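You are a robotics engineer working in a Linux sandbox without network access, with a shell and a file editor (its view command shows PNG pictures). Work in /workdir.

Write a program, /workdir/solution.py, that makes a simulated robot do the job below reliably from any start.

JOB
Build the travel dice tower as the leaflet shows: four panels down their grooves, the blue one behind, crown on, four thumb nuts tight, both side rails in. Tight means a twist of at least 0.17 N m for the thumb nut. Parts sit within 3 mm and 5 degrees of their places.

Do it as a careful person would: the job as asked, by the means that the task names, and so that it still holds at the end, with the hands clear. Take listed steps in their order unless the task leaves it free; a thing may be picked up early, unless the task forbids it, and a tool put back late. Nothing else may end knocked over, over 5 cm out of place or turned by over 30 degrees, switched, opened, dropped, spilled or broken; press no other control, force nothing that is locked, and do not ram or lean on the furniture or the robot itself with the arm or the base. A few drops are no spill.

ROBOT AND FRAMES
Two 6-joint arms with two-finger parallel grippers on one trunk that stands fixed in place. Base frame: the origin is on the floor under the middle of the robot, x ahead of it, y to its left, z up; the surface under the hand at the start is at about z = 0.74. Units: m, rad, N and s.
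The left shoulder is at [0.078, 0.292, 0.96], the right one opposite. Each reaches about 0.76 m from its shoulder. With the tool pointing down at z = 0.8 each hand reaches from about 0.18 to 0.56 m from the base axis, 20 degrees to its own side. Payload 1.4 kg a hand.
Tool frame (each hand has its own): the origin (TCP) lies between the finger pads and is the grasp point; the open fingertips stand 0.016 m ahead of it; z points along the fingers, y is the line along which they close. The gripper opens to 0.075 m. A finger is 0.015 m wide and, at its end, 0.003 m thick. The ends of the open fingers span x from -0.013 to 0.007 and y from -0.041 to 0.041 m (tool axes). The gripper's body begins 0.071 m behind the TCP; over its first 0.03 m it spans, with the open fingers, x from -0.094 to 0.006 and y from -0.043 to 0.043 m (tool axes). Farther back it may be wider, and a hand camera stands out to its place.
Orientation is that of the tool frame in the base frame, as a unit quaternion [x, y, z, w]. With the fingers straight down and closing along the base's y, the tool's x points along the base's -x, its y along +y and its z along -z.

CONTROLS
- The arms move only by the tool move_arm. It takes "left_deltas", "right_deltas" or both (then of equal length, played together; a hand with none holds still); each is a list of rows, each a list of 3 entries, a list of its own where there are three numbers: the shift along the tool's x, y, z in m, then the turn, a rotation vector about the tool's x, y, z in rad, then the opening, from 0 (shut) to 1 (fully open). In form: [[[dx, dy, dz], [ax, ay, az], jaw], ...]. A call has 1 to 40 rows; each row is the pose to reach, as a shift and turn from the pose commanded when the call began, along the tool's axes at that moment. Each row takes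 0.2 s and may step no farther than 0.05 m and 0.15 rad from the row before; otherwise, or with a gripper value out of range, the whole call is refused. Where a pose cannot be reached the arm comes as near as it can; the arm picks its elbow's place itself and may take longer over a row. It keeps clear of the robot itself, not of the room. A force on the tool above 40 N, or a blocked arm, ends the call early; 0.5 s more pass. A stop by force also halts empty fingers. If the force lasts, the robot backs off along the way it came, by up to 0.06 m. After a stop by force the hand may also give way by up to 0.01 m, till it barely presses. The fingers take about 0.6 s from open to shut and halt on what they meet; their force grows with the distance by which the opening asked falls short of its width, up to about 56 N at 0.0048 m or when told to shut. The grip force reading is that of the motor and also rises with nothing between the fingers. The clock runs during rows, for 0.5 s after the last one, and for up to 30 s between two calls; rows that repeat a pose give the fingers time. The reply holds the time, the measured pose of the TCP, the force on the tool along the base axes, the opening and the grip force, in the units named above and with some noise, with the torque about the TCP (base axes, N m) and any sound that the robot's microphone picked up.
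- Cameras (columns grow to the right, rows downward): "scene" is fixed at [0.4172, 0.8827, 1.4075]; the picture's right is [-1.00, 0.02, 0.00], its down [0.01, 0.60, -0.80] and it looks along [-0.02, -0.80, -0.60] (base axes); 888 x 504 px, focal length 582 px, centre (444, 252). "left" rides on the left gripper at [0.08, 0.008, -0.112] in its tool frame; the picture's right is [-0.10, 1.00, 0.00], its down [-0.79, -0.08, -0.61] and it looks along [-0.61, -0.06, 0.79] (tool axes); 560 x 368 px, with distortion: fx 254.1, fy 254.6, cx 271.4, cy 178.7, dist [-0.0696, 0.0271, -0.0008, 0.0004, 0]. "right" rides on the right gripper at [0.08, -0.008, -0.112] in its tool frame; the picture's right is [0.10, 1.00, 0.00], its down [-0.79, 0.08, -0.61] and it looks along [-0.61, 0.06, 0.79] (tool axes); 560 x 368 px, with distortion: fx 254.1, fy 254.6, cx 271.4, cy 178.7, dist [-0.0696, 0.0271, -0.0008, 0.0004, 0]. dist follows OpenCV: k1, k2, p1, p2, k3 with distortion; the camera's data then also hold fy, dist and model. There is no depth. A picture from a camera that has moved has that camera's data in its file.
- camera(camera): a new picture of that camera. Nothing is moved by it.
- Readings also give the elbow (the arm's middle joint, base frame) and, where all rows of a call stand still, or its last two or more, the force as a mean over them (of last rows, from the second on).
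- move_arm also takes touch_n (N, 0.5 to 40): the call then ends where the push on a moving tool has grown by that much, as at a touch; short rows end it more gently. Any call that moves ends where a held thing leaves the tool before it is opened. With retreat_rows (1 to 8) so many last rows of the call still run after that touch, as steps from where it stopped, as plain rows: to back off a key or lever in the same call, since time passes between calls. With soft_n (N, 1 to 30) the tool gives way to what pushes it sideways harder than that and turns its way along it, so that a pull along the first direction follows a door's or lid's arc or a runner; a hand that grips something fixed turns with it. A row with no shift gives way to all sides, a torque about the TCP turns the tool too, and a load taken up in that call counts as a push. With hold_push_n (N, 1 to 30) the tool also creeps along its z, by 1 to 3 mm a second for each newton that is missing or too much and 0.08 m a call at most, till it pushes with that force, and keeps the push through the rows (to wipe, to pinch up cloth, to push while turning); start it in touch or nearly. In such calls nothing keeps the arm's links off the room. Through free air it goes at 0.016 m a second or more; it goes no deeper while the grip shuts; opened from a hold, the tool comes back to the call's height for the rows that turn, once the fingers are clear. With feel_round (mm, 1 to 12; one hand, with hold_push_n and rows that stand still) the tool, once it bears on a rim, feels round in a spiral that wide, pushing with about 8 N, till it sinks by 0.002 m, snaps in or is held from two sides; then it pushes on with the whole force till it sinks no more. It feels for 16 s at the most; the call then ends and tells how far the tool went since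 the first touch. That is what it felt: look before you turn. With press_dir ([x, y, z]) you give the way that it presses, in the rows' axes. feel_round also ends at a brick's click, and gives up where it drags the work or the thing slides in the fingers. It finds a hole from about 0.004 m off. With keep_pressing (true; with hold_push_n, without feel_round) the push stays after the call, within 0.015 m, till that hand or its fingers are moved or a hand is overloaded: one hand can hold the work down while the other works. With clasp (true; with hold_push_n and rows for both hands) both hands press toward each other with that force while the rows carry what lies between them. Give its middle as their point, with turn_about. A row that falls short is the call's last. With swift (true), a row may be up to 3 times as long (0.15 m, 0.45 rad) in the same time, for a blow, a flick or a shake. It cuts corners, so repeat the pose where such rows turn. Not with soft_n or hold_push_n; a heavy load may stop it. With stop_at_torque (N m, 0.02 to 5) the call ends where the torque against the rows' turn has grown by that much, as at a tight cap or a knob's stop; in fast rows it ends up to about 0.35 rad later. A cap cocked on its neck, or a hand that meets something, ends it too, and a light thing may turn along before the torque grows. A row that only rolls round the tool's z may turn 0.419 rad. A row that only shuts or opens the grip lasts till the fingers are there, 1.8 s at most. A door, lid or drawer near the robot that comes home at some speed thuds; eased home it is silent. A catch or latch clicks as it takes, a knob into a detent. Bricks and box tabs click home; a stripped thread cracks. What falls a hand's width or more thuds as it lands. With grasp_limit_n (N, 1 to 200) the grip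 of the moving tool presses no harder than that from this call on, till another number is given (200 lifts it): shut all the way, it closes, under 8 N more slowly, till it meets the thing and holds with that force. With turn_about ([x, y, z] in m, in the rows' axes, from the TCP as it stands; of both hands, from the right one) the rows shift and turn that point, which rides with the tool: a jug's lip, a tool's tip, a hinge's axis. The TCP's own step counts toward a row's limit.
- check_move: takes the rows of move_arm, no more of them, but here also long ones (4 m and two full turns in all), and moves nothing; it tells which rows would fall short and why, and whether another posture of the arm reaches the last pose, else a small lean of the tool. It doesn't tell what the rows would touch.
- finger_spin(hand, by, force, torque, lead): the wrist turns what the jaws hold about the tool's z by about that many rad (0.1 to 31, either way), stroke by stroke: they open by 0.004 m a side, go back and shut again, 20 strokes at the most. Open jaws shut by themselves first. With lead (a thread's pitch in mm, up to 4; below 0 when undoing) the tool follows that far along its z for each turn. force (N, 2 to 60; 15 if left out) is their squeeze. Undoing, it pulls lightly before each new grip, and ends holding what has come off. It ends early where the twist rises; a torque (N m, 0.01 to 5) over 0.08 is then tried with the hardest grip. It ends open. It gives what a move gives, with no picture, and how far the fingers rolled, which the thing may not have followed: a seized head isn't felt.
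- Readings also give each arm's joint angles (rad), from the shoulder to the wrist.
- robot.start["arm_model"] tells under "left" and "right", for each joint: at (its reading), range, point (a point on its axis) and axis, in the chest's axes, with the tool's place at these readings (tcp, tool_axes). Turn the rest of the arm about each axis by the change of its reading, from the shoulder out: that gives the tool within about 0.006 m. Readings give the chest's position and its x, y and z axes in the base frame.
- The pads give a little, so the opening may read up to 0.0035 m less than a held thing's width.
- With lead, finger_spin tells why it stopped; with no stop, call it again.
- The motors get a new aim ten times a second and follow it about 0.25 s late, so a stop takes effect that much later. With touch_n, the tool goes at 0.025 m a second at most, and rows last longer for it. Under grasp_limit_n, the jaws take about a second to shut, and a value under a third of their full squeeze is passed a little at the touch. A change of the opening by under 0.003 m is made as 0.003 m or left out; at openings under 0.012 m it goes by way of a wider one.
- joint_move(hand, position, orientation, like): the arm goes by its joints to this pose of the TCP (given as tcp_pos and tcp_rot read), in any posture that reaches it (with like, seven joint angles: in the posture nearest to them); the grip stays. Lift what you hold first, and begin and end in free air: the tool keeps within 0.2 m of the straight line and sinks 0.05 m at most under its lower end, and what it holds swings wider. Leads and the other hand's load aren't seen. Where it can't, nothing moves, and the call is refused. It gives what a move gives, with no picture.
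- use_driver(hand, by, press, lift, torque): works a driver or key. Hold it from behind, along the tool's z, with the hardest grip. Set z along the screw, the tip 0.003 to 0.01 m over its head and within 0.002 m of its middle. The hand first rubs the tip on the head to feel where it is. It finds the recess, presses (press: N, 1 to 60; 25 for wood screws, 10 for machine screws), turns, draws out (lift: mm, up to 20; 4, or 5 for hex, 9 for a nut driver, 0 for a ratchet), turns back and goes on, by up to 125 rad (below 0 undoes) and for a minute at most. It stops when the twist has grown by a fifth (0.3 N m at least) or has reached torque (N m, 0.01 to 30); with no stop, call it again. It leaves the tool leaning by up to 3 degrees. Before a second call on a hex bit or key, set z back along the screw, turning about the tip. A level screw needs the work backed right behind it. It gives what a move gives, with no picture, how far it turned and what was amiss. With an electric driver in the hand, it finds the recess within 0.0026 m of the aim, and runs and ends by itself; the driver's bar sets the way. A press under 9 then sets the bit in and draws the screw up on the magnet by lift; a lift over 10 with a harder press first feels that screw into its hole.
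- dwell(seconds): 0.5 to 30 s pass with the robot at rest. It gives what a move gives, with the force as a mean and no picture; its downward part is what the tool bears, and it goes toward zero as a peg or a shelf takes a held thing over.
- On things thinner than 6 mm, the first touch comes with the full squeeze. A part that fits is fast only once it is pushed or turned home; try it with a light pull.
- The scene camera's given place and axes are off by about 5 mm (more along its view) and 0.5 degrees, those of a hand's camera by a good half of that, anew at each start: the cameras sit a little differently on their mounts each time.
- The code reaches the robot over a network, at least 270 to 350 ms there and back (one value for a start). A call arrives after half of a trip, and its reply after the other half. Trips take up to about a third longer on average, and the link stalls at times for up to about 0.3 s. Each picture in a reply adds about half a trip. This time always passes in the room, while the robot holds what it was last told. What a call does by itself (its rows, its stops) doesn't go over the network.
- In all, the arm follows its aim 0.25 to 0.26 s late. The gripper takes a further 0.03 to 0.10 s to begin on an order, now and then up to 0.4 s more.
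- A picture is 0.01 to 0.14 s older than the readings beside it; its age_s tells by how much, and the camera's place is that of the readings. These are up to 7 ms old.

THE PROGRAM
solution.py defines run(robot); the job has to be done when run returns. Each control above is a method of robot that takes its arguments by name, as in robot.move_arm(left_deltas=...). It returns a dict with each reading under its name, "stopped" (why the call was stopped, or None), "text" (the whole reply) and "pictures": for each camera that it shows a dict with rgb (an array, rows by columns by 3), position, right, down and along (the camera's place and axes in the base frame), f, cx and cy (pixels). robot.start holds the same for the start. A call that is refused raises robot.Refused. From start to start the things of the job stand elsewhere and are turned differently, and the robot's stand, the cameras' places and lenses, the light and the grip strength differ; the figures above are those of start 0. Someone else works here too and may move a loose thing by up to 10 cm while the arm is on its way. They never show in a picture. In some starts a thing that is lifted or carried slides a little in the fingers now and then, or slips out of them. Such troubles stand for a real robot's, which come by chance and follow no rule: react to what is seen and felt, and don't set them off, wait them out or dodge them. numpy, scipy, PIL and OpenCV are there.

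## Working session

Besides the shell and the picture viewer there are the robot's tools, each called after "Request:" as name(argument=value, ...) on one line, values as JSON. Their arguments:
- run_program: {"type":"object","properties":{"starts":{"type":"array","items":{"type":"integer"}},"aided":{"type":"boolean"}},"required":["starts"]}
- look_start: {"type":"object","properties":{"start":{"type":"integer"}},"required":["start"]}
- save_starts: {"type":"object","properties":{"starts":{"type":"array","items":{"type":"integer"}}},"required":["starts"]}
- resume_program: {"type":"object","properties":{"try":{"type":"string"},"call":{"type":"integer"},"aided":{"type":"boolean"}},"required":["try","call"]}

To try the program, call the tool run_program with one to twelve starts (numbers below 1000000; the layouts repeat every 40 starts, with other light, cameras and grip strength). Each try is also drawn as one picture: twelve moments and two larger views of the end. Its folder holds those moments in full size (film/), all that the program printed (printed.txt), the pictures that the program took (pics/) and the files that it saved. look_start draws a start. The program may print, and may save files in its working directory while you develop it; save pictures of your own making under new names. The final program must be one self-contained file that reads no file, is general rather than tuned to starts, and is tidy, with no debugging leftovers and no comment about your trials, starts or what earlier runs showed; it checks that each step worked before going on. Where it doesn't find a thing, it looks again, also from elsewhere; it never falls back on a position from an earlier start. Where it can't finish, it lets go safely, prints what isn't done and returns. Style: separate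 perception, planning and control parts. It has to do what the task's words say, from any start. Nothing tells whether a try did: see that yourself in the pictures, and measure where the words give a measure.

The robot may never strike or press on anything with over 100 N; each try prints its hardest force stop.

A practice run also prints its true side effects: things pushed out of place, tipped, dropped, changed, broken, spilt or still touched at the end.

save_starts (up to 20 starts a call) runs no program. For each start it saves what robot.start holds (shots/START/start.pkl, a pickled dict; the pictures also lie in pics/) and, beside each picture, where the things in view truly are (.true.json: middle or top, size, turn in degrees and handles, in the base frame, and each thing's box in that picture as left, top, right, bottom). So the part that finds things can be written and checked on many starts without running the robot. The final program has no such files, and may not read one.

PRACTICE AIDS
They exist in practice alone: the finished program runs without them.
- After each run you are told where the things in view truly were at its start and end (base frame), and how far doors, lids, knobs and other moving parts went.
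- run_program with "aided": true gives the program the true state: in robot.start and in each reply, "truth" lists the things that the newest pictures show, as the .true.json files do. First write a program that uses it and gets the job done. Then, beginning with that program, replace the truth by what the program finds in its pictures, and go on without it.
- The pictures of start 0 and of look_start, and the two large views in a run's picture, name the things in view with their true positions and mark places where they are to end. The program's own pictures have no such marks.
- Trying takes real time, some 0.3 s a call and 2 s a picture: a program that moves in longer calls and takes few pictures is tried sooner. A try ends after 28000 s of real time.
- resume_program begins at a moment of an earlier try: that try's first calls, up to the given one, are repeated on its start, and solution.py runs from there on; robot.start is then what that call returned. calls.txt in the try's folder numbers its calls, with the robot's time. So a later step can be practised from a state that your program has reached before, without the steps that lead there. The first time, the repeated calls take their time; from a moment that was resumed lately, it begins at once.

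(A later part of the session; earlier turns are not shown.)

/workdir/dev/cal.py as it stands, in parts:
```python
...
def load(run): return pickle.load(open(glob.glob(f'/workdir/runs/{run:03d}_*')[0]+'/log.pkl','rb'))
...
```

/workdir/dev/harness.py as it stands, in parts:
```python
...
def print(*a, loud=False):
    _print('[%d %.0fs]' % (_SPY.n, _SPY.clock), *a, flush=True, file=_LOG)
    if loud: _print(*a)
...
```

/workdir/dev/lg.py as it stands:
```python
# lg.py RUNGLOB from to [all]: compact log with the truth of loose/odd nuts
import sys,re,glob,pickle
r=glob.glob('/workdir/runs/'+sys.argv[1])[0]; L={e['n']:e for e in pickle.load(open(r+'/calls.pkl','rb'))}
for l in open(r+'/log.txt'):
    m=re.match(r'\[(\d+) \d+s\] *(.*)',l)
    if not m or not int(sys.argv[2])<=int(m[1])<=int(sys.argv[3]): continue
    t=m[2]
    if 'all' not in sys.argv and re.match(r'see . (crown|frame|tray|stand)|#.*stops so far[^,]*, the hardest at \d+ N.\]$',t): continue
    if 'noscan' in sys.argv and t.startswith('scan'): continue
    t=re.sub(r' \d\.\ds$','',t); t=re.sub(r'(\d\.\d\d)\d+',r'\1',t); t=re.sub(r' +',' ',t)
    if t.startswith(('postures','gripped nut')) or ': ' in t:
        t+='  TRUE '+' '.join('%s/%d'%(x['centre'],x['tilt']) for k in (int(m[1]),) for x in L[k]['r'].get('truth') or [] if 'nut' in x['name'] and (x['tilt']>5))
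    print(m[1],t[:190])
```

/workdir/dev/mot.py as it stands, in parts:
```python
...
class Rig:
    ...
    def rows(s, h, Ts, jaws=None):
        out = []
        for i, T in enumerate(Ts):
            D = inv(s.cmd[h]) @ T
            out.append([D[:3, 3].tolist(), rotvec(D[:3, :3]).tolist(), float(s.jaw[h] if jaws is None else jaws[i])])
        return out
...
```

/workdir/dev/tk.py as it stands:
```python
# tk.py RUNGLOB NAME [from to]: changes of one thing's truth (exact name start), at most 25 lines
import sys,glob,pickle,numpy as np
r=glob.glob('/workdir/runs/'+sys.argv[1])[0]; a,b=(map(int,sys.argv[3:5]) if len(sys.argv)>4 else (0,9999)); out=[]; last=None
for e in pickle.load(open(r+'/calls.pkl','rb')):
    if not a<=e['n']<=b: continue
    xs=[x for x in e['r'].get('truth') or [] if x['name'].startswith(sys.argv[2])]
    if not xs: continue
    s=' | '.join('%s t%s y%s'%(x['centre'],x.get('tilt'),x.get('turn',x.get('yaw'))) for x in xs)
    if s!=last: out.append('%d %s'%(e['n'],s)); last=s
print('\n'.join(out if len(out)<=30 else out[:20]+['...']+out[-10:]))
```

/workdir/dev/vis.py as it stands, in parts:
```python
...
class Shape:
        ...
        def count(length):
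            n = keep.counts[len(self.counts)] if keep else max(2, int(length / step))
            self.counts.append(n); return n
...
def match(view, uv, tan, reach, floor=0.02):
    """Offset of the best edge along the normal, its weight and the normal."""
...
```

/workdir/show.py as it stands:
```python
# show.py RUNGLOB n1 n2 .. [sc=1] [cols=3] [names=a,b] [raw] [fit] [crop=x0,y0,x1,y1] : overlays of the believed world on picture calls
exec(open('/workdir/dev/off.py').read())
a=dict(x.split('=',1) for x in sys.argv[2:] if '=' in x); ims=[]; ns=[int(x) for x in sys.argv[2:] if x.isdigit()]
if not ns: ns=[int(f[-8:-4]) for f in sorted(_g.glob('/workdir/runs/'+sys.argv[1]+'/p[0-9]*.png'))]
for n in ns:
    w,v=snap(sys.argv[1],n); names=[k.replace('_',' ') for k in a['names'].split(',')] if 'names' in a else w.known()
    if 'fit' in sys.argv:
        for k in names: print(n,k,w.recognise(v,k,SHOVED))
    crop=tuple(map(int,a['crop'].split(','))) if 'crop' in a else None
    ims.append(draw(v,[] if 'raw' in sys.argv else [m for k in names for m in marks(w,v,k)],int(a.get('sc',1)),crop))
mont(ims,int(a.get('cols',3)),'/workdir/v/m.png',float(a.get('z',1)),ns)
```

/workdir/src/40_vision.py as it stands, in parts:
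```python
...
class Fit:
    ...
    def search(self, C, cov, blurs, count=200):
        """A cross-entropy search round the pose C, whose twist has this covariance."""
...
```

View /workdir/v/m.png

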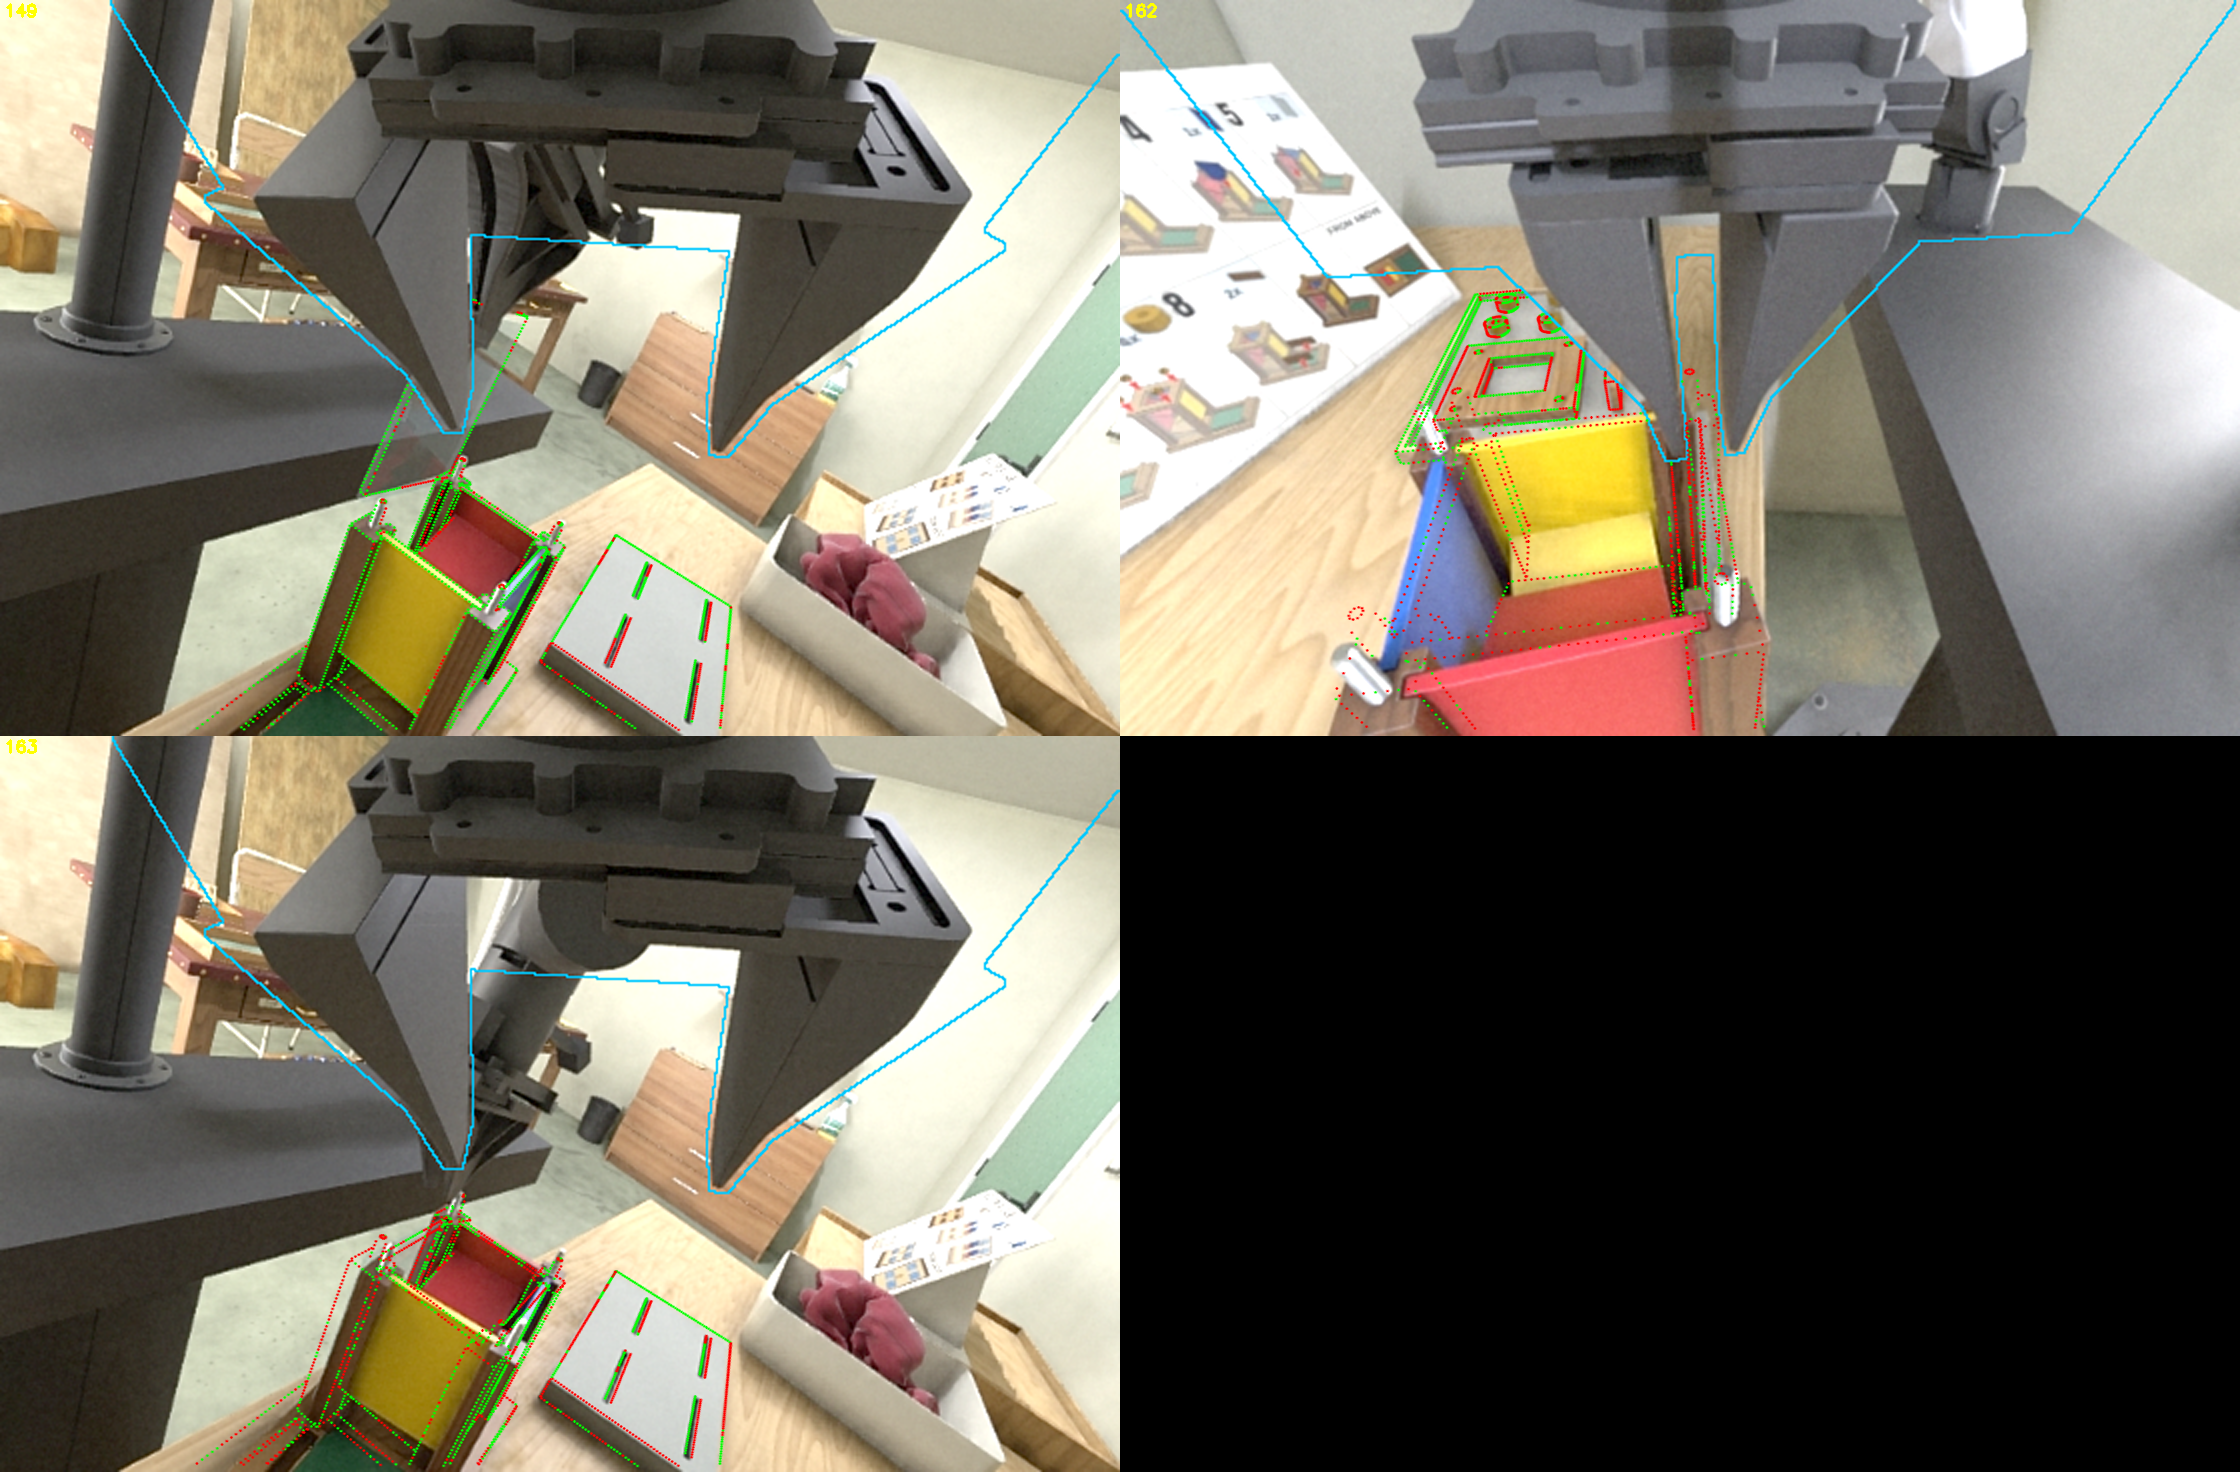

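```bash
cd /workdir && python dev/lg.py 031_start61 282 350 | cut -c1-150 | grep -v "see . nut" | head -60
```

```text
282 seated [-0.00 -0.00 0.00 0.00 0.00 1.04] 6.20 0.00
282 ===== fit the nut 2
289 gripped nut 2 0.02 [-0.00 -0.00 0.00 0.00 -0.00 -0.00 ]  TRUE 
294 watch [-1.19 0.41 8.44 0.00 -0.00 0.01 ] doubt 0.73
297 watch [-0.69 0.22 4.17 0.00 -0.00 0.00] doubt 0.58
300 steer [ 1.44 -0.41 -4. ] -> [ 1.02 0.58 1.05 0.00 -0.00 -0.01] [-0.9, -1.2, 0.1]
301 steer [ 0. 0. -5. 0. 1.2] -> [ 3.44 -0.92 2.17 0.01 1.19 -0.01] [1.2, 1.4, 0.2]
302 steer [0. 0. 6. 0. 1.2] -> [ 2.38 -2.25 9.03 0.00 1.19 -0.00] [0.8, -1.8, -0.5]
304 watch [ 3.88 -1.59 8.21 0.00 1.19 -0.00] doubt 0.43
307 steer [ 1.44 -0.41 -4. ] -> [ 0.98 2.32 1.26 -0.00 -0.00 -0.02] [-2.3, -1.4, 0.3]
308 steer [ 0. 0. -5. 0. 1.2] -> [ 3.20 1.19 1.47 0.02 1.20 -0.02] [-2.0, -6.5, -1.0]
309 steer [0. 0. 6. 0. 1.2] -> [ 1.39 -2.60 7.37 0.00 1.20 -0.00 ] [-0.2, -1.6, -1.0]
311 watch [ 2.09 -2.36 6.87 0.00 1.2 -0.00] doubt 0.38
315 steer [ 3.24 -0.41 -4. ] -> [ 3.65 2.33 1.38 -0.00 0.00 -0.02] [-1.3, -2.5, 0.7]
316 steer [ 1.8 0. -5. 0. 1.2] -> [ 4.14 1.35 1.28 0.01 1.20 -0.01] [-2.7, -7.5, -1.4]
317 steer [1.8 0. 6. 0. 1.2] -> [ 2.27 -0.58 6.44 -0.00 1.20 -0.00] [-1.1, -2.3, -1.7]
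318 TRUE MOVE tower frame [ 0.33 0.04 0.82 -0.07 0. ] -> [ 0.43 0.08 0.82 -0.00 0. ]
321 TRUE MOVE tower frame [ 0.43 0.08 0.82 -0.00 0. ] -> [ 0.43 0.08 0.82 -0.00 0. ]
322 fit the nut 2: the right hand does not get to its place  TRUE 
331 watch [-3.63 -2.56 12.98 0.00 0.00 -0.00] doubt 0.42
337 watch [0.48 0.54 4.62 0.00 0.00 0.00 ] doubt 0.41
342 steer [ 1.44 -0.41 -4. ] -> [ 1.34 0.62 -2.25 0.00 0.00 -0.00] [-7.7, -6.3, -2.0]
343 steer [ 0. 0. -5. 0. 1.2] -> [ 2.31 0.56 -1.37 0.00 1.18 -0.00] [1.0, 3.4, 1.7]
344 steer [0. 0. 6. 0. 1.2] -> [ 1.81 1.11 -1.01 -0.00 1.20 0.00] [0.0, -2.6, -2.5]
345 steer [ 0. 0. -3. 0. 1.2] -> [ 2.07 1.10 -1.32 0.00 1.20 -0.00] [1.5, 2.0, 2.7]
349 seated [-0.00 0.00 0.00 0.00 -0.00 1.57] 6.39 0.00
349 ===== fit the nut 3
```

```bash
cd /workdir && grep -n "===== fit the rail 1" runs/031_start69/log.txt; n=$(grep "===== fit the rail 1" runs/031_start69/log.txt | sed 's/\[\([0-9]*\).*/\1/'); python dev/lg.py 031_start69 $n $((n+42)) all | cut -c1-150 | head -70; python dev/tk.py 031_start69 "side rail" $n $((n+42))
```

```text
525:[577 1376s] ===== fit the rail 1
577 ===== fit the rail 1
579 see r tray True (0.64 n324 c1.0 s3) moved 0.0 0.0
579 see r rail 1 True (0.75 n157 c1.0 s2) moved 0.3 0.1
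584 gripped rail 1 0.00 [ 0.00 -0. 0.00 0.00 0.00 -0.00]
586 see r rail 1 True (0.68 n101 c0.8 s20) moved 3.1 1.5
590 see r frame True (0.63 n468 c1.0 s7) moved 0.6 0.2
590 see r rail 1 True (0.78 n91 c1.0 s2) moved 0.7 0.5
591 see l crown True (0.87 n323 c1.0 s2) moved 0.2 0.0
591 see l frame True (0.74 n632 c1.0 s7) moved 0.1 0.0
591 see l rail 1 True (0.30 n25 c1.0 s4) (0.64 n24 c1.0 s30) moved 1.2 0.4
591 watch [46.64 1.56 31.33 0.08 -0.00 0.01 ] doubt 0.79
593 see r frame True (0.62 n438 c0.9 s4) moved 0.1 0.0
593 see r rail 1 True (0.85 n70 c1.0 s4) moved 0.4 0.1
594 see l crown True (0.89 n322 c1.0 s1) moved 0.1 0.0
594 see l frame True (0.73 n587 c1.0 s5) moved 0.0 0.0
594 see l rail 1 True (0.46 n19 c1.0 s3) (0.69 n41 c1.0 s140) moved 12.1 4.3
594 watch [50.84 0.79 2.04 0.01 -0.01 0.00 ] doubt 3.14
598 steer [46. -0. -5.8 0.08] -> [46.52 -0.77 -6.51 0.08 0.00 0.00] [0.0, 0.1, 1.1]
599 steer [53.75 0. -3.5 0.08] -> [51.07 -0.15 -5.78 0.08 0.00 0.00] [0.4, 1.3, -1.4]
600 steer [ 48 0 -10] -> [49.32 1.97 -6.90 0.00 0.00 -0.00] [-1.2, -1.9, 4.7]
603 see l crown True (0.86 n323 c1.0 s0) moved 0.1 0.0
603 see l frame True (0.68 n609 c0.9 s3) moved 0.1 0.0
603 see l rail 1 True (0.57 n45 c1.0 s19) moved 6.4 1.1
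604 see r frame True (0.60 n630 c0.9 s7) moved 0.2 0.0
604 see r rail 1 True (0.71 n72 c1.0 s24) moved 4.0 6.0
606 see l crown True (0.80 n189 c1.0 s1) moved 0.0 0.0
606 see l frame True (0.74 n458 c0.9 s4) moved 0.0 0.0
606 see l rail 1 True (0.59 n48 c1.0 s4) moved 0.8 0.1
606 fit the rail 1: the rail 1 is not seen in its place  TRUE 
611 see l crown True (0.86 n311 c1.0 s1) moved 0.1 0.0
611 see l frame True (0.65 n723 c0.9 s4) moved 0.1 0.0
613 see r tray True (0.83 n637 c1.0 s2) moved 0.0 0.0
615 see l crown True (0.86 n177 c1.0 s7) moved 0.1 0.0
615 see l frame True (0.72 n946 c1.0 s15) moved 0.3 0.0
615 see l rail 1 True (0.85 n97 c1.0 s25) moved 13.6 0.4
617 see l crown True (0.69 n102 c1.0 s1) moved 0.1 0.0
617 see l frame True (0.79 n372 c1.0 s8) moved 0.1 0.0
617 see l rail 1 True (0.74 n104 c1.0 s9) moved 3.1 0.3
619 see r tray True (0.77 n467 c1.0 s1) moved 0.0 0.0
619 see r rail 1 False (0.04 n111 c0.0 s8) moved 0.0 0.0
577 [0.385, -0.283, 0.761] t0 y-91.0 | [0.387, -0.157, 0.761] t0 y-91.0
585 [0.385, -0.283, 0.761] t0 y-91.0 | [0.384, -0.158, 0.792] t1 y-91.0
587 [0.385, -0.283, 0.761] t0 y-91.0 | [0.384, -0.158, 0.793] t1 y-91.0
588 [0.385, -0.283, 0.761] t0 y-91.0 | [0.257, 0.006, 0.807] t4 y-91.0
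589 [0.385, -0.283, 0.761] t0 y-91.0 | [0.256, 0.006, 0.807] t4 y-91.0
592 [0.385, -0.283, 0.761] t0 y-91.0 | [0.256, 0.008, 0.785] t4 y-91.0
595 [0.385, -0.283, 0.761] t0 y-91.0 | [0.254, 0.01, 0.789] t7 y-92.0
596 [0.385, -0.283, 0.761] t0 y-91.0 | [0.256, 0.01, 0.787] t7 y-92.0
597 [0.385, -0.283, 0.761] t0 y-91.0 | [0.256, 0.01, 0.789] t7 y-92.0
598 [0.385, -0.283, 0.761] t0 y-91.0 | [0.256, 0.01, 0.779] t7 y-92.0
599 [0.385, -0.283, 0.761] t0 y-91.0 | [0.255, 0.006, 0.78] t8 y-92.0
600 [0.385, -0.283, 0.761] t0 y-91.0 | [0.259, 0.009, 0.775] t3 y-92.0
601 [0.385, -0.283, 0.761] t0 y-91.0 | [0.257, 0.009, 0.772] t12 y-93.0
602 [0.385, -0.283, 0.761] t0 y-91.0 | [0.244, 0.007, 0.763] t90 y-90.0
```

```bash
cd /workdir && python - <<'E'
import pickle,numpy as np,math
L=pickle.load(open('runs/031_start61/calls.pkl','rb')); fr=None
for e in L:
    t=e['r'].get('truth') or []
    for x in t:
        if x['name']=='tower frame': fr=x
    if 294<=e['n']<=323 :
        nuts=[x for x in t if 'nut' in x['name'] and x['centre'][2]>0.85]
        r=e['r']
        print(e['n'],e.get('fn',e.get('name','')),fr['centre'][:2],fr['turn'],[(x['centre'],x['tilt'],x['turn']) for x in nuts], r.get('right_grip_width'), r.get('right_ft_torque'), r.get('right_force'))
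E
```

```text
Traceback (most recent call last):
  File "<stdin>", line 10, in <module>
KeyError: 'turn'
```

```bash
cd /workdir && python show.py 031_start61 310 311 sc=2 cols=2 2>&1 | tail -3
```

```text
(no output)
```

```bash
cd /workdir && python - <<'E'
import pickle,numpy as np,math
L=pickle.load(open('runs/031_start61/calls.pkl','rb')); fr=None
for e in L:
    t=e['r'].get('truth') or []
    for x in t:
        if x['name']=='tower frame': fr=x
    if 294<=e['n']<=323 and 'right_force' in e['r']:
        nuts=[x for x in t if 'nut' in x['name'] and x['centre'][2]>0.85 and x['centre'][0]>0.3]
        r=e['r']
        print(e['n'],fr['centre'][:2],fr['yaw'],[(x['centre'],x['tilt'],x['yaw']) for x in nuts], r.get('right_grip_width'), r.get('right_ft_torque'), r.get('right_force'))
E
```

```text
295 [0.332, 0.038] -71.0 [([0.341, 0.149, 0.924], 1, -87.0)] 0.0221 [-0.01, 0.03, 0.02] [0.3, 1.1, 0.3]
298 [0.332, 0.038] -71.0 [([0.342, 0.148, 0.925], 1, -88.0)] 0.0221 [-0.01, -0.02, -0.01] [-0.5, 0.5, -0.7]
299 [0.332, 0.038] -71.0 [([0.342, 0.149, 0.923], 1, -88.0)] 0.0221 [0.0, 0.0, -0.01] [-0.3, 1.0, -0.4]
300 [0.332, 0.038] -71.0 [([0.343, 0.149, 0.921], 0, -87.0)] 0.0221 [-0.01, -0.01, -0.04] [-0.9, -1.2, 0.1]
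301 [0.332, 0.038] -71.0 [([0.346, 0.146, 0.921], 1, -156.0)] 0.0221 [0.02, -0.03, 0.0] [1.2, 1.4, 0.2]
302 [0.332, 0.038] -71.0 [([0.345, 0.145, 0.928], 1, -156.0)] 0.0221 [0.0, -0.04, -0.01] [0.8, -1.8, -0.5]
305 [0.332, 0.038] -71.0 [([0.339, 0.148, 0.925], 1, -87.0)] 0.0221 [-0.01, -0.01, -0.03] [-0.5, 0.3, -0.8]
306 [0.332, 0.038] -71.0 [([0.342, 0.149, 0.922], 1, -87.0)] 0.0221 [-0.01, 0.06, -0.01] [-0.3, 1.2, 1.2]
307 [0.332, 0.038] -71.0 [([0.343, 0.151, 0.922], 1, -87.0)] 0.0221 [-0.02, -0.02, -0.03] [-2.3, -1.4, 0.3]
308 [0.332, 0.038] -71.0 [([0.346, 0.148, 0.921], 1, -156.0)] 0.0221 [-0.01, 0.0, 0.06] [-2.0, -6.5, -1.0]
309 [0.332, 0.038] -71.0 [([0.343, 0.144, 0.927], 1, -156.0)] 0.0221 [0.01, -0.01, -0.01] [-0.2, -1.6, -1.0]
312 [0.332, 0.038] -71.0 [([0.34, 0.148, 0.922], 2, -87.0)] 0.0221 [-0.04, 0.0, 0.01] [0.4, -0.5, 0.3]
313 [0.332, 0.038] -71.0 [([0.343, 0.148, 0.925], 2, -87.0)] 0.0221 [-0.01, 0.0, 0.02] [-0.1, -0.6, 0.2]
314 [0.332, 0.038] -71.0 [([0.344, 0.148, 0.923], 1, -86.0)] 0.0221 [-0.03, -0.01, -0.01] [0.6, 0.3, 0.0]
315 [0.332, 0.038] -71.0 [([0.346, 0.15, 0.922], 1, -87.0)] 0.0221 [0.02, -0.05, -0.01] [-1.3, -2.5, 0.7]
316 [0.332, 0.038] -71.0 [([0.346, 0.148, 0.921], 1, -155.0)] 0.0221 [0.05, -0.01, 0.01] [-2.7, -7.5, -1.4]
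317 [0.332, 0.038] -71.0 [([0.344, 0.146, 0.926], 1, -155.0)] 0.0221 [0.0, -0.07, -0.02] [-1.1, -2.3, -1.7]
318 [0.435, 0.081] -9.0 [([0.343, 0.141, 0.918], 0, -86.0), ([0.329, 0.053, 0.918], 0, -86.0)] 0.0216 [-0.01, -0.11, -0.34] [0.0, 0.7, 0.2]
319 [0.435, 0.081] -9.0 [([0.343, 0.141, 0.918], 0, -85.0), ([0.329, 0.052, 0.918], 0, -86.0)] 0.0216 [-0.04, -0.14, -0.42] [-1.7, -0.2, 1.6]
320 [0.435, 0.083] -8.0 [([0.342, 0.142, 0.918], 0, -84.0), ([0.329, 0.053, 0.918], 0, -85.0)] 0.0216 [-0.08, -0.2, -0.47] [0.2, -1.1, 0.8]
321 [0.435, 0.085] -7.0 [([0.341, 0.142, 0.918], 0, -84.0), ([0.33, 0.053, 0.918], 0, -84.0)] 0.0216 [-0.2, 0.13, -0.31] [0.3, -1.2, 0.4]
322 [0.434, 0.085] -7.0 [([0.34, 0.141, 0.918], 0, -83.0), ([0.33, 0.052, 0.918], 0, -83.0)] 0.0216 [0.1, -0.23, -0.31] [-1.1, -3.3, -4.9]
323 [0.434, 0.085] -7.0 [([0.34, 0.142, 0.919], 0, -80.0), ([0.33, 0.052, 0.918], 0, -83.0)] 0.0214 [-0.03, -0.09, -0.07] [-0.5, -3.9, -2.5]
```

View /workdir/v/m.png

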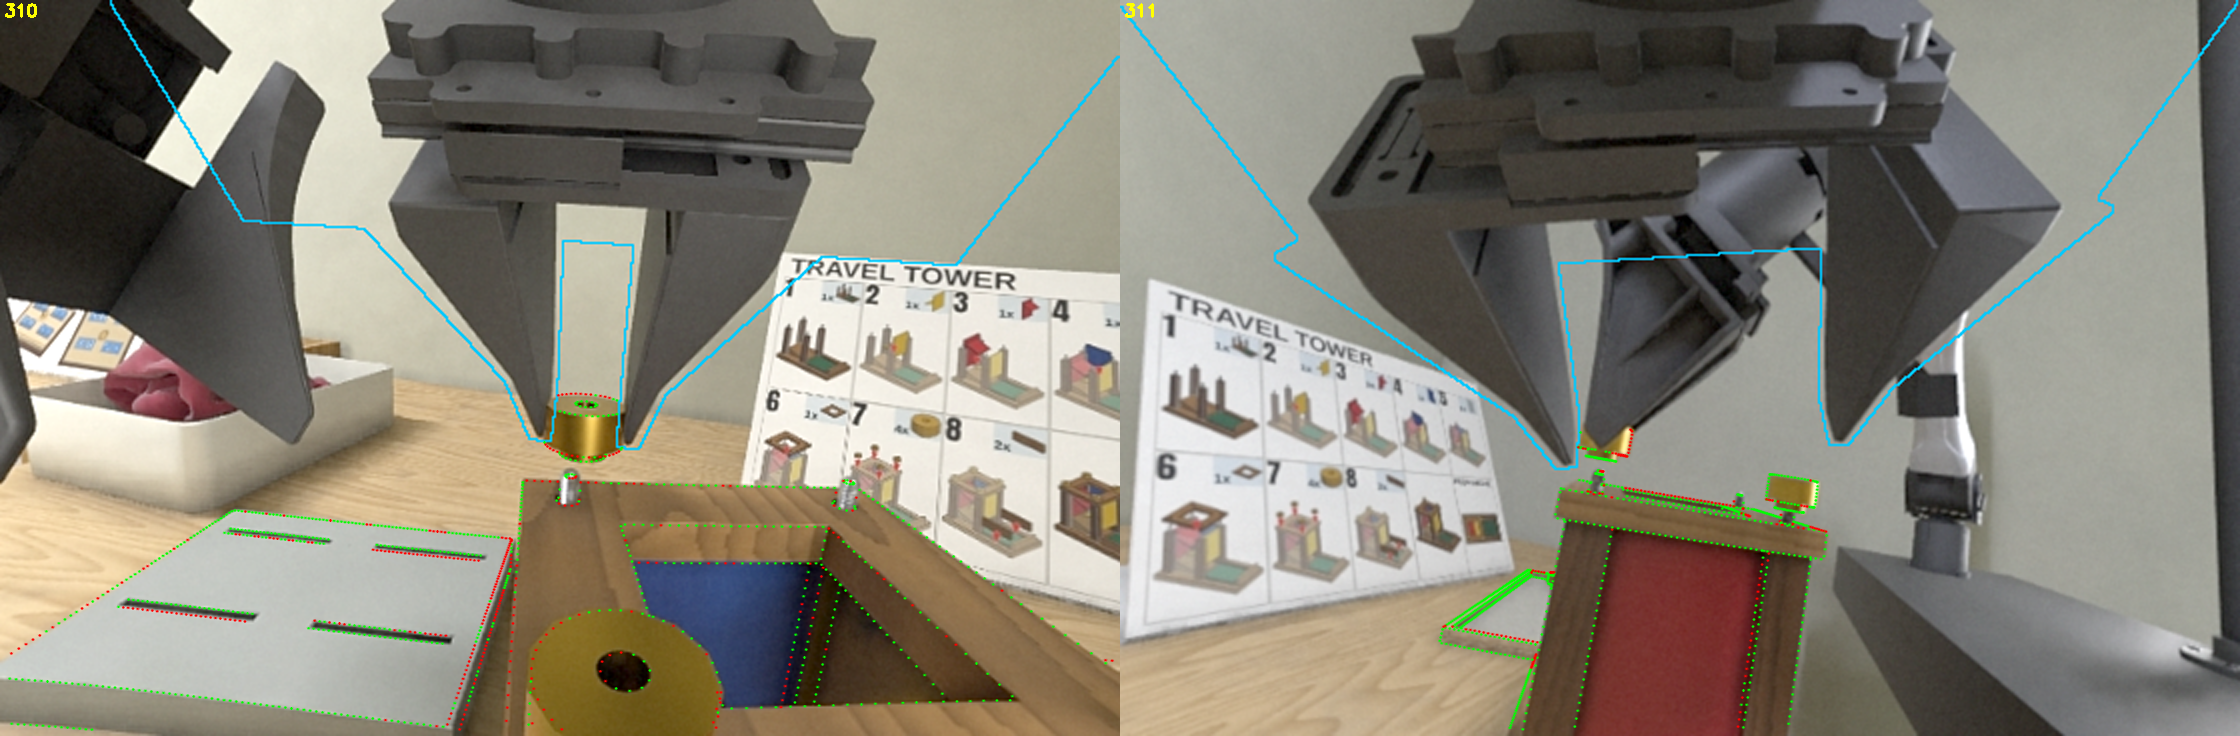

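```bash
cd /workdir && cat > dev/pins.py <<'E'
# pins.py RUNGLOB..: panel insertions: contact reach, sweeps, values after the corner step and at the end, true frame motion
import sys,re,glob,pickle,numpy as np
for r in sorted(sum([glob.glob('/workdir/runs/'+g) for g in sys.argv[1:]],[])):
    try: L=pickle.load(open(r+'/calls.pkl','rb'))
    except Exception: continue
    fr={}; f=None
    for e in L:
        for x in e['r'].get('truth') or []:
            if x['name']=='tower frame': f=x['centre'][:2]+[x['yaw']]
        fr[e['n']]=f
    cur=None; rows=[]
    def flush():
        if cur and rows and f:
            k=[i for i,(n,c,v) in enumerate(rows) if abs(c[2]+16)<0.1 and abs(c[0]-40)<0.1]
            d=np.array(fr[rows[-1][0]])-fr[rows[0][0]-1]
            print(r[-11:],'%-6s'%cur,'touch %.1f'%rows[0][2][0],'sweeps',' '.join('%.1f'%v[0] for n,c,v in rows[1:k[0] if k else None]),'| corner',*(['%.1f %.1f %.1f y%.2f'%tuple(rows[k[0]][2][[0,1,2,4]])] if k else []),
                  '| end %.1f %.1f y%.2f'%tuple(rows[-1][2][[0,1,4]]),'| frame %.0f %.0f %.0f'%(d[0]*1e3,d[1]*1e3,d[2]))
    for l in open(r+'/log.txt'):
        m=re.match(r'\[(\d+) \d+s\] *(.*)',l)
        if not m: continue
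        t=m[2]
        if t.startswith('=====') or t.startswith('fit the'):
            flush(); rows=[]; mm=re.search(r'fit the (yellow|red|blue|clear)',t); cur=mm and mm[1]
        s=re.match(r'steer \[(.*?)\] -> \[(.*?)\]',t)
        if s and cur: rows.append((int(m[1]),np.array(s[1].split(),float),np.array(s[2].split(),float)))
E
python dev/pins.py '031_*' '028_*' | cut -c5-
```

```text
start41 yellow touch 35.1 sweeps 39.8 | corner 38.1 -0.1 -13.2 y-0.01 | end 38.6 0.0 y-0.01 | frame 0 0 0
start41 red    touch 34.2 sweeps 39.0 | corner 38.2 0.9 -13.8 y0.00 | end 38.2 0.6 y0.00 | frame 0 0 0
start41 blue   touch 35.9 sweeps 40.7 | corner 39.6 -0.2 -16.4 y-0.00 | end 39.9 -1.3 y0.00 | frame 0 0 0
start41 clear  touch 35.8 sweeps 40.2 | corner 39.1 0.6 -14.4 y0.00 | end 39.2 1.7 y-0.00 | frame 0 0 0
start46 yellow touch 36.0 sweeps 39.6 | corner 38.9 0.3 -13.9 y-0.00 | end 38.6 0.0 y-0.00 | frame 0 0 0
start46 red    touch 34.3 sweeps 38.9 | corner 38.0 -0.1 -15.3 y0.00 | end 38.4 -0.4 y0.00 | frame 0 0 0
start46 blue   touch 36.8 sweeps 41.2 | corner 40.1 1.6 -14.0 y-0.00 | end 39.9 2.3 y0.01 | frame 0 0 0
start46 clear  touch 33.6 sweeps 38.4 | corner 38.1 -1.1 -15.2 y0.00 | end 37.4 -1.3 y-0.00 | frame 0 0 0
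start48 yellow touch 34.3 sweeps 37.3 | corner 37.6 0.2 -14.8 y-0.01 | end 37.3 -0.0 y-0.00 | frame 0 0 0
start48 red    touch 32.8 sweeps 34.3 34.3 38.6 | corner 38.3 0.9 -14.1 y0.00 | end 36.6 -0.5 y-0.00 | frame 0 0 0
start48 blue   touch 36.4 sweeps 41.1 | corner 39.6 -0.4 -14.2 y0.00 | end 40.0 0.2 y0.00 | frame 0 0 0
start48 clear  touch 34.7 sweeps 39.2 | corner 38.4 0.1 -15.3 y0.00 | end 38.3 0.0 y0.00 | frame 0 0 0
start50 yellow touch 34.8 sweeps 38.7 | corner 38.3 -0.1 -17.0 y-0.00 | end 38.4 -0.1 y-0.00 | frame 0 0 0
start50 red    touch 33.9 sweeps 38.6 | corner 38.9 1.1 -15.9 y0.00 | end 37.8 0.5 y-0.00 | frame 0 0 0
start50 blue   touch 38.4 sweeps 40.0 | corner 39.3 -0.9 -14.1 y-0.01 | end 39.1 -1.5 y-0.00 | frame 0 0 0
start50 clear  touch 32.6 sweeps 34.1 33.3 38.1 | corner 37.4 1.5 -15.3 y0.00 | end 37.4 0.6 y-0.00 | frame 0 0 0
start54 yellow touch 35.6 sweeps 39.6 | corner 38.4 -0.7 -14.3 y-0.00 | end 39.5 0.2 y-0.00 | frame 0 0 0
start54 red    touch 34.1 sweeps 38.9 | corner 38.4 1.2 -16.4 y-0.00 | end 38.4 0.3 y-0.00 | frame 0 0 0
start54 blue   touch 35.7 sweeps 40.1 | corner 38.9 1.0 -14.2 y-0.00 | end 38.4 0.6 y0.00 | frame 0 0 0
start54 clear  touch 36.2 sweeps 39.2 | corner 38.7 -1.8 -16.5 y0.00 | end 39.4 -1.8 y0.00 | frame 0 0 0
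start56 yellow touch 36.1 sweeps 40.1 | corner 38.6 0.4 -14.2 y-0.00 | end 38.7 1.7 y-0.00 | frame 0 0 0
start56 red    touch 33.2 sweeps 38.7 | corner 38.3 0.5 -14.5 y0.00 | end 37.4 -1.9 y0.00 | frame 0 0 0
start60 yellow touch 34.4 sweeps 39.2 | corner 37.7 0.1 -14.3 y-0.01 | end 36.5 0.9 y-0.01 | frame 0 0 0
start60 red    touch 37.3 sweeps 41.4 | corner 40.9 1.3 -16.2 y0.00 | end 41.2 -0.3 y0.01 | frame 0 0 0
start60 blue   touch 33.1 sweeps 37.4 | corner 36.8 0.2 -7.3 y-0.02 | end 36.7 0.5 y-0.01 | frame 0 0 0
start60 clear  touch 30.9 sweeps 32.2 31.5 31.6 31.1 | corner 30.4 3.7 -0.1 y0.00 | end 29.1 4.2 y-0.00 | frame 0 0 1
start60 clear  touch 32.1 sweeps 36.7 | corner 35.9 -0.1 -15.0 y0.01 | end 36.3 -0.1 y0.00 | frame 0 0 0
start80 yellow touch 35.0 sweeps 39.7 | corner 38.6 0.1 -15.0 y-0.00 | end 37.9 0.2 y-0.00 | frame 0 0 0
start80 red    touch 34.2 sweeps 38.8 | corner 38.6 0.4 -15.4 y0.00 | end 39.3 0.6 y0.00 | frame 0 0 0
start80 blue   touch 37.0 sweeps 41.2 | corner 40.8 0.1 -16.3 y-0.01 | end 41.3 -0.8 y0.00 | frame 0 0 0
start80 clear  touch 35.1 sweeps 39.2 | corner 39.0 0.2 -17.3 y-0.00 | end 38.2 2.5 y-0.00 | frame 0 0 0
start53 yellow touch 35.0 sweeps 39.6 | corner 39.2 0.5 -14.4 y-0.01 | end 38.0 -0.2 y-0.01 | frame 0 0 0
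start53 red    touch 34.1 sweeps 39.0 | corner 39.1 0.7 -15.2 y0.01 | end 38.0 0.8 y0.00 | frame 0 0 0
start53 blue   touch 34.8 sweeps 39.3 | corner 39.0 0.6 -12.7 y0.00 | end 38.2 0.9 y0.00 | frame 0 0 0
start53 clear  touch 32.0 sweeps 37.1 | corner 37.0 0.3 -14.9 y0.00 | end 36.7 0.8 y-0.00 | frame 0 0 0
start58 yellow touch 36.2 sweeps 41.3 | corner 39.9 -0.2 -14.9 y-0.01 | end 40.5 -1.1 y-0.00 | frame 0 0 0
start58 red    touch 33.6 sweeps 38.3 | corner 38.4 0.5 -17.3 y0.00 | end 38.2 0.3 y0.00 | frame 0 0 0
start58 blue   touch 36.7 sweeps 41.4 | corner 39.4 2.1 -11.1 y0.00 | end 39.3 1.8 y0.00 | frame 0 0 0
start58 clear  touch 32.8 sweeps 33.5 37.0 | corner 37.4 -1.1 -13.7 y-0.00 | end 37.3 -1.1 y-0.01 | frame 0 0 0
start61 yellow touch 35.3 sweeps 39.7 | corner 38.5 -1.5 -14.5 y0.00 | end 39.3 -5.1 y0.00 | frame 0 0 0
start61 red    touch 34.9 sweeps 39.8 | corner 38.4 0.9 -14.7 y0.01 | end 40.0 2.6 y0.00 | frame 0 0 0
start61 blue   touch 36.5 sweeps 40.5 | corner 39.9 0.8 -15.5 y0.00 | end 40.9 0.5 y0.00 | frame 0 0 0
start61 clear  touch 34.4 sweeps 35.4 37.5 | corner 36.4 -2.0 -12.5 y0.03 | end 34.5 -1.9 y0.03 | frame 9 6 7
start62 yellow touch 35.8 sweeps 39.9 | corner 39.0 0.4 -14.3 y-0.00 | end 38.3 1.1 y0.00 | frame 0 0 0
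start62 red    touch 34.2 sweeps 38.9 | corner 38.5 0.5 -15.0 y0.00 | end 37.2 -0.2 y0.00 | frame 0 0 0
start62 blue   touch 35.6 sweeps 40.2 | corner 38.9 1.3 -14.4 y-0.00 | end 38.2 2.8 y-0.00 | frame 0 0 0
start62 clear  touch 37.2 sweeps 38.8 | corner 39.0 -1.0 -16.6 y-0.00 | end 40.0 -1.7 y-0.00 | frame 0 0 0
start63 yellow touch 35.9 sweeps 40.3 | corner 39.7 -0.7 -15.8 y0.00 | end 39.9 -0.3 y-0.00 | frame 0 0 0
start63 red    touch 34.6 sweeps 39.2 | corner 39.2 0.5 -13.8 y0.00 | end 39.4 0.4 y-0.00 | frame 0 0 0
start63 blue   touch 36.1 sweeps 39.4 | corner 37.8 -1.4 -13.1 y-0.00 | end 38.9 -2.9 y0.00 | frame 0 0 0
start63 clear  touch 34.7 sweeps 39.7 | corner 38.0 1.5 -14.4 y0.00 | end 39.6 1.1 y-0.00 | frame 0 0 0
start64 yellow touch 36.3 sweeps 39.6 | corner 39.1 0.4 -15.5 y-0.01 | end 38.8 0.8 y-0.00 | frame 0 0 0
start64 red    touch 34.0 sweeps 39.0 | corner 39.3 0.0 -15.9 y0.00 | end 36.7 -0.4 y-0.00 | frame 0 0 0
start64 blue   touch 33.8 sweeps 37.7 | corner 37.3 -0.1 -15.8 y-0.00 | end 35.2 1.1 y-0.00 | frame 0 0 0
start64 clear  touch 37.3 sweeps 41.0 | corner 41.1 -0.2 -16.8 y-0.00 | end 42.5 0.4 y-0.00 | frame 0 0 0
start67 yellow touch 35.6 sweeps 39.6 | corner 40.4 0.6 -14.9 y0.00 | end 38.6 -0.0 y0.00 | frame 0 0 0
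start67 red    touch 33.8 sweeps 38.4 | corner 38.0 -0.3 -14.6 y0.00 | end 37.1 -1.4 y-0.00 | frame 0 0 0
start67 blue   touch 37.3 sweeps 41.5 | corner 40.2 -0.0 -14.3 y0.00 | end 40.6 -0.2 y0.00 | frame 0 0 0
start67 clear  touch 36.1 sweeps 39.3 | corner 39.6 -0.1 -16.4 y-0.00 | end 40.8 -1.1 y-0.00 | frame 0 -1 0
start69 yellow touch 34.7 sweeps 38.6 | corner 38.7 -0.9 -17.0 y-0.00 | end 38.7 -1.0 y-0.00 | frame 0 0 0
start69 red    touch 33.5 sweeps 38.1 | corner 38.2 0.7 -14.4 y-0.01 | end 37.2 -0.0 y-0.00 | frame 0 0 0
start69 blue   touch 35.7 sweeps 40.1 | corner 38.5 0.8 -14.5 y-0.00 | end 38.0 0.3 y0.00 | frame 0 0 0
start69 clear  touch 36.7 sweeps 39.6 | corner 40.1 -0.3 -15.9 y0.00 | end 40.4 -0.5 y-0.00 | frame 0 0 0
start72 yellow touch 35.2 sweeps 39.0 | corner 38.9 -0.2 -14.3 y0.00 | end 38.6 -0.3 y0.00 | frame 0 0 0
start72 red    touch 34.1 sweeps 38.9 | corner 38.3 0.3 -14.1 y0.00 | end 38.3 -0.8 y-0.00 | frame 0 0 0
start72 blue   touch 34.8 sweeps 39.0 | corner 37.2 -1.6 -11.4 y-0.01 | end 36.5 -2.0 y-0.01 | frame 0 0 0
start72 clear  touch 36.7 sweeps 40.9 | corner 40.5 -0.3 -15.6 y0.00 | end 40.1 -0.2 y-0.00 | frame 0 0 0
start74 yellow touch 35.1 sweeps 39.6 | corner 38.8 0.2 -13.1 y-0.01 | end 38.9 0.7 y-0.00 | frame 0 0 0
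start74 red    touch 34.1 sweeps 39.1 | corner 38.2 0.8 -14.1 y0.00 | end 36.3 -0.7 y0.00 | frame 0 0 0
start74 blue   touch 37.3 sweeps 41.6 | corner 39.1 -1.2 -13.4 y-0.00 | end 38.5 -0.8 y0.00 | frame 0 0 0
start74 clear  touch 37.1 sweeps 41.4 | corner 41.0 0.6 -15.8 y0.00 | end 41.1 -0.4 y0.01 | frame 0 0 0
start76 yellow touch 37.4 sweeps 40.9 | corner 39.9 -0.1 -12.0 y-0.01 | end 40.7 -0.3 y-0.01 | frame 0 0 0
start76 red    touch 35.7 sweeps 39.8 | corner 40.1 0.0 -16.1 y-0.00 | end 37.5 0.4 y0.00 | frame 0 0 0
start76 blue   touch 35.6 sweeps 36.3 36.0 40.3 | corner 37.3 2.0 -11.4 y-0.00 | end 36.1 2.7 y-0.00 | frame 0 0 0
start76 clear  touch 36.4 sweeps 39.7 | corner 39.3 -0.5 -17.6 y-0.00 | end 40.3 -1.3 y-0.00 | frame 0 0 0
start77 yellow touch 35.4 sweeps 40.0 | corner 38.0 0.3 -14.0 y-0.00 | end 37.9 1.4 y-0.00 | frame 0 0 0
start77 red    touch 35.6 sweeps 39.6 | corner 39.8 -0.1 -18.1 y0.01 | end 42.6 -0.4 y0.00 | frame 0 0 0
start77 blue   touch 37.3 sweeps 41.8 | corner 40.0 -0.3 -13.9 y-0.01 | end 40.2 -0.5 y-0.00 | frame 0 0 0
start77 clear  touch 34.6 sweeps 39.3 | corner 38.9 0.8 -14.3 y-0.00 | end 38.8 1.2 y-0.00 | frame 0 0 0
```

```bash
cd /workdir && cat > dev/wat.py <<'E'
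# wat.py RUNGLOB..: watches after the first 'good' one: doubt and what was seen; big jumps of held parts; frame seen after release
import sys,re,glob,collections,numpy as np
D=collections.defaultdict(list); jumps=[]; unseen=[]; after=collections.Counter()
for r in sorted(sum([glob.glob('/workdir/runs/'+g) for g in sys.argv[1:]],[])):
    cur=None; sees=[]; good=False; held=False
    for l in open(r+'/log.txt'):
        m=re.match(r'\[(\d+) \d+s\] *(.*)',l)
        if not m: continue
        n,t=int(m[1]),m[2]
        if t.startswith('=====') or t.startswith('fit the'):
            mm=re.search(r'fit the (\w+( \d)?)',t); cur=mm and mm[1]; good=False; held=False
        if t.startswith('gripped'): held=True
        s=re.match(r'see (.) (\w+(?: \d)?) (True|False|None)(.*)',t)
        if s:
            sees.append((n,s[1],s[2],s[3]))
            mv=re.search(r'moved ([\d.]+) ([\d.]+)',s[4])
            if held and s[2]==cur and mv and (float(mv[1])>6 or s[4].count('(')>1 and s[3]=='True'): jumps.append((r[-7:],n,s[1],cur,s[4][:75]))
        if t.startswith('watch') and cur:
            d=float(t.split()[-1]); S=[x for x in sees if x[0]>=n-1]
            ok=any(x[2] in('frame','crown') and x[3]=='True' for x in S) and any(x[2]==cur and x[3]=='True' for x in S)
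            if good:
                D[cur.split()[0]].append(d)
                if not ok or d>1.7: unseen.append((r[-7:],n,cur,d,ok))
            good=good or d<1.05 and ok
        if t.startswith('steer'): last=n; held=False
        if t.startswith('seated') and cur:
            S=[x for x in sees if x[0]>last][:6]
            after[cur.split()[0],sum(x[2]=='frame' and x[3]=='True' for x in S)>0]+=1
for k,v in D.items(): print(k,len(v),np.round(np.percentile(v,[50,90,100]),2))
print(*unseen,sep='\n'); print(*jumps,sep='\n'); print(after)
E
python dev/wat.py '031_*' '028_*' '026_*'
```

```text
yellow 28 [0.36 0.42 0.61]
red 28 [0.34 0.37 0.4 ]
blue 27 [0.55 0.72 0.88]
clear 27 [0.6  1.01 1.13]
crown 28 [0.25 0.27 0.56]
nut 131 [0.55 0.79 1.41]
rail 48 [0.52 0.66 3.14]
('start69', 594, 'rail 1', 3.14, True)
('start45', 256, 'r', 'nut 2', ' (0.28 n64 c0.4 s5) (0.50 n65 c0.5 s60) moved 1.0 4.9 0.2s')
('start47', 67, 'r', 'yellow', ' (0.48 n186 c1.0 s6) (0.82 n183 c1.0 s121) moved 2.3 2.3 0.3s')
('start49', 56, 'r', 'yellow', ' (0.35 n172 c1.0 s4) (0.78 n171 c1.0 s37) moved 1.7 0.3 0.3s')
('start55', 65, 'r', 'yellow', ' (0.45 n199 c1.0 s9) (0.79 n200 c1.0 s45) moved 2.2 1.1 0.3s')
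('start59', 588, 'l', 'rail 2', ' (0.49 n41 c1.0 s1) (0.81 n42 c1.0 s5) moved 0.1 0.1 0.2s')
('start68', 120, 'l', 'blue', ' (0.80 n156 c1.0 s62) moved 16.3 5.7 0.2s')
('start68', 124, 'r', 'blue', ' (0.35 n127 c1.0 s12) (0.64 n126 c1.0 s90) moved 11.9 5.5 0.4s')
('start68', 129, 'l', 'blue', ' (0.84 n141 c1.0 s4) moved 16.6 7.6 0.3s')
('start68', 130, 'r', 'blue', ' (0.56 n151 c1.0 s55) moved 17.5 7.0 0.2s')
('start70', 305, 'r', 'nut 3', ' (0.38 n52 c0.8 s0) (0.69 n64 c0.9 s396) moved 5.6 1.2 0.2s')
('start41', 176, 'r', 'crown', ' (0.37 n323 c1.0 s8) (0.82 n329 c1.0 s458) moved 5.5 0.8 0.3s')
('start41', 254, 'r', 'nut 3', ' (0.28 n53 c1.0 s0) (0.82 n59 c0.9 s194) moved 4.4 0.9 0.2s')
('start48', 94, 'r', 'red', ' (0.57 n314 c1.0 s26) moved 6.4 2.6 0.2s')
('start48', 126, 'r', 'blue', ' (0.50 n146 c1.0 s2) (0.61 n143 c1.0 s22) moved 0.4 0.5 0.2s')
('start48', 294, 'r', 'nut 3', ' (0.35 n48 c1.0 s1) (0.61 n50 c1.0 s31) moved 0.5 0.7 0.2s')
('start60', 144, 'r', 'clear', ' (0.69 n177 c1.0 s5) moved 6.2 2.0 0.1s')
('start62', 165, 'r', 'crown', ' (0.39 n352 c1.0 s22) (0.68 n358 c1.0 s205) moved 2.2 1.9 0.3s')
('start62', 287, 'r', 'nut 4', ' (0.10 n50 c0.8 s0) (0.58 n53 c0.8 s44) moved 2.8 2.3 0.2s')
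('start69', 173, 'r', 'crown', ' (0.37 n336 c1.0 s21) (0.60 n338 c1.0 s152) moved 2.5 1.3 0.4s')
('start69', 591, 'l', 'rail 1', ' (0.30 n25 c1.0 s4) (0.64 n24 c1.0 s30) moved 1.2 0.4 0.1s')
('start69', 594, 'l', 'rail 1', ' (0.46 n19 c1.0 s3) (0.69 n41 c1.0 s140) moved 12.1 4.3 0.2s')
('start72', 575, 'l', 'rail 1', ' (0.50 n50 c1.0 s2) (0.74 n50 c1.0 s6) moved 0.2 0.2 0.2s')
('start74', 102, 'l', 'red', ' (0.47 n205 c1.0 s7) (0.74 n197 c0.9 s124) moved 3.3 2.0 0.4s')
('start76', 292, 'r', 'nut 4', ' (0.35 n47 c0.7 s3) (0.53 n45 c0.8 s27) moved 2.9 3.0 0.2s')
('start76', 297, 'r', 'nut 4', ' (0.40 n46 c0.9 s2) (0.58 n46 c0.9 s6) moved 0.5 0.5 0.2s')
('start76', 609, 'l', 'rail 1', ' (0.49 n53 c1.0 s1) (0.68 n53 c1.0 s10) moved 0.3 0.3 0.2s')
('start77', 63, 'r', 'yellow', ' (0.61 n206 c1.0 s18) moved 6.5 0.4 0.1s')
('start77', 574, 'r', 'rail 1', ' (0.46 n60 c0.7 s2) (0.64 n77 c0.7 s29) moved 0.8 1.0 0.2s')
Counter({('nut', True): 107, ('rail', True): 48, ('yellow', True): 28, ('red', True): 28, ('blue', True): 27, ('crown', True): 27, ('clear', True): 26, ('clear', False): 1, ('nut', False): 1})
```

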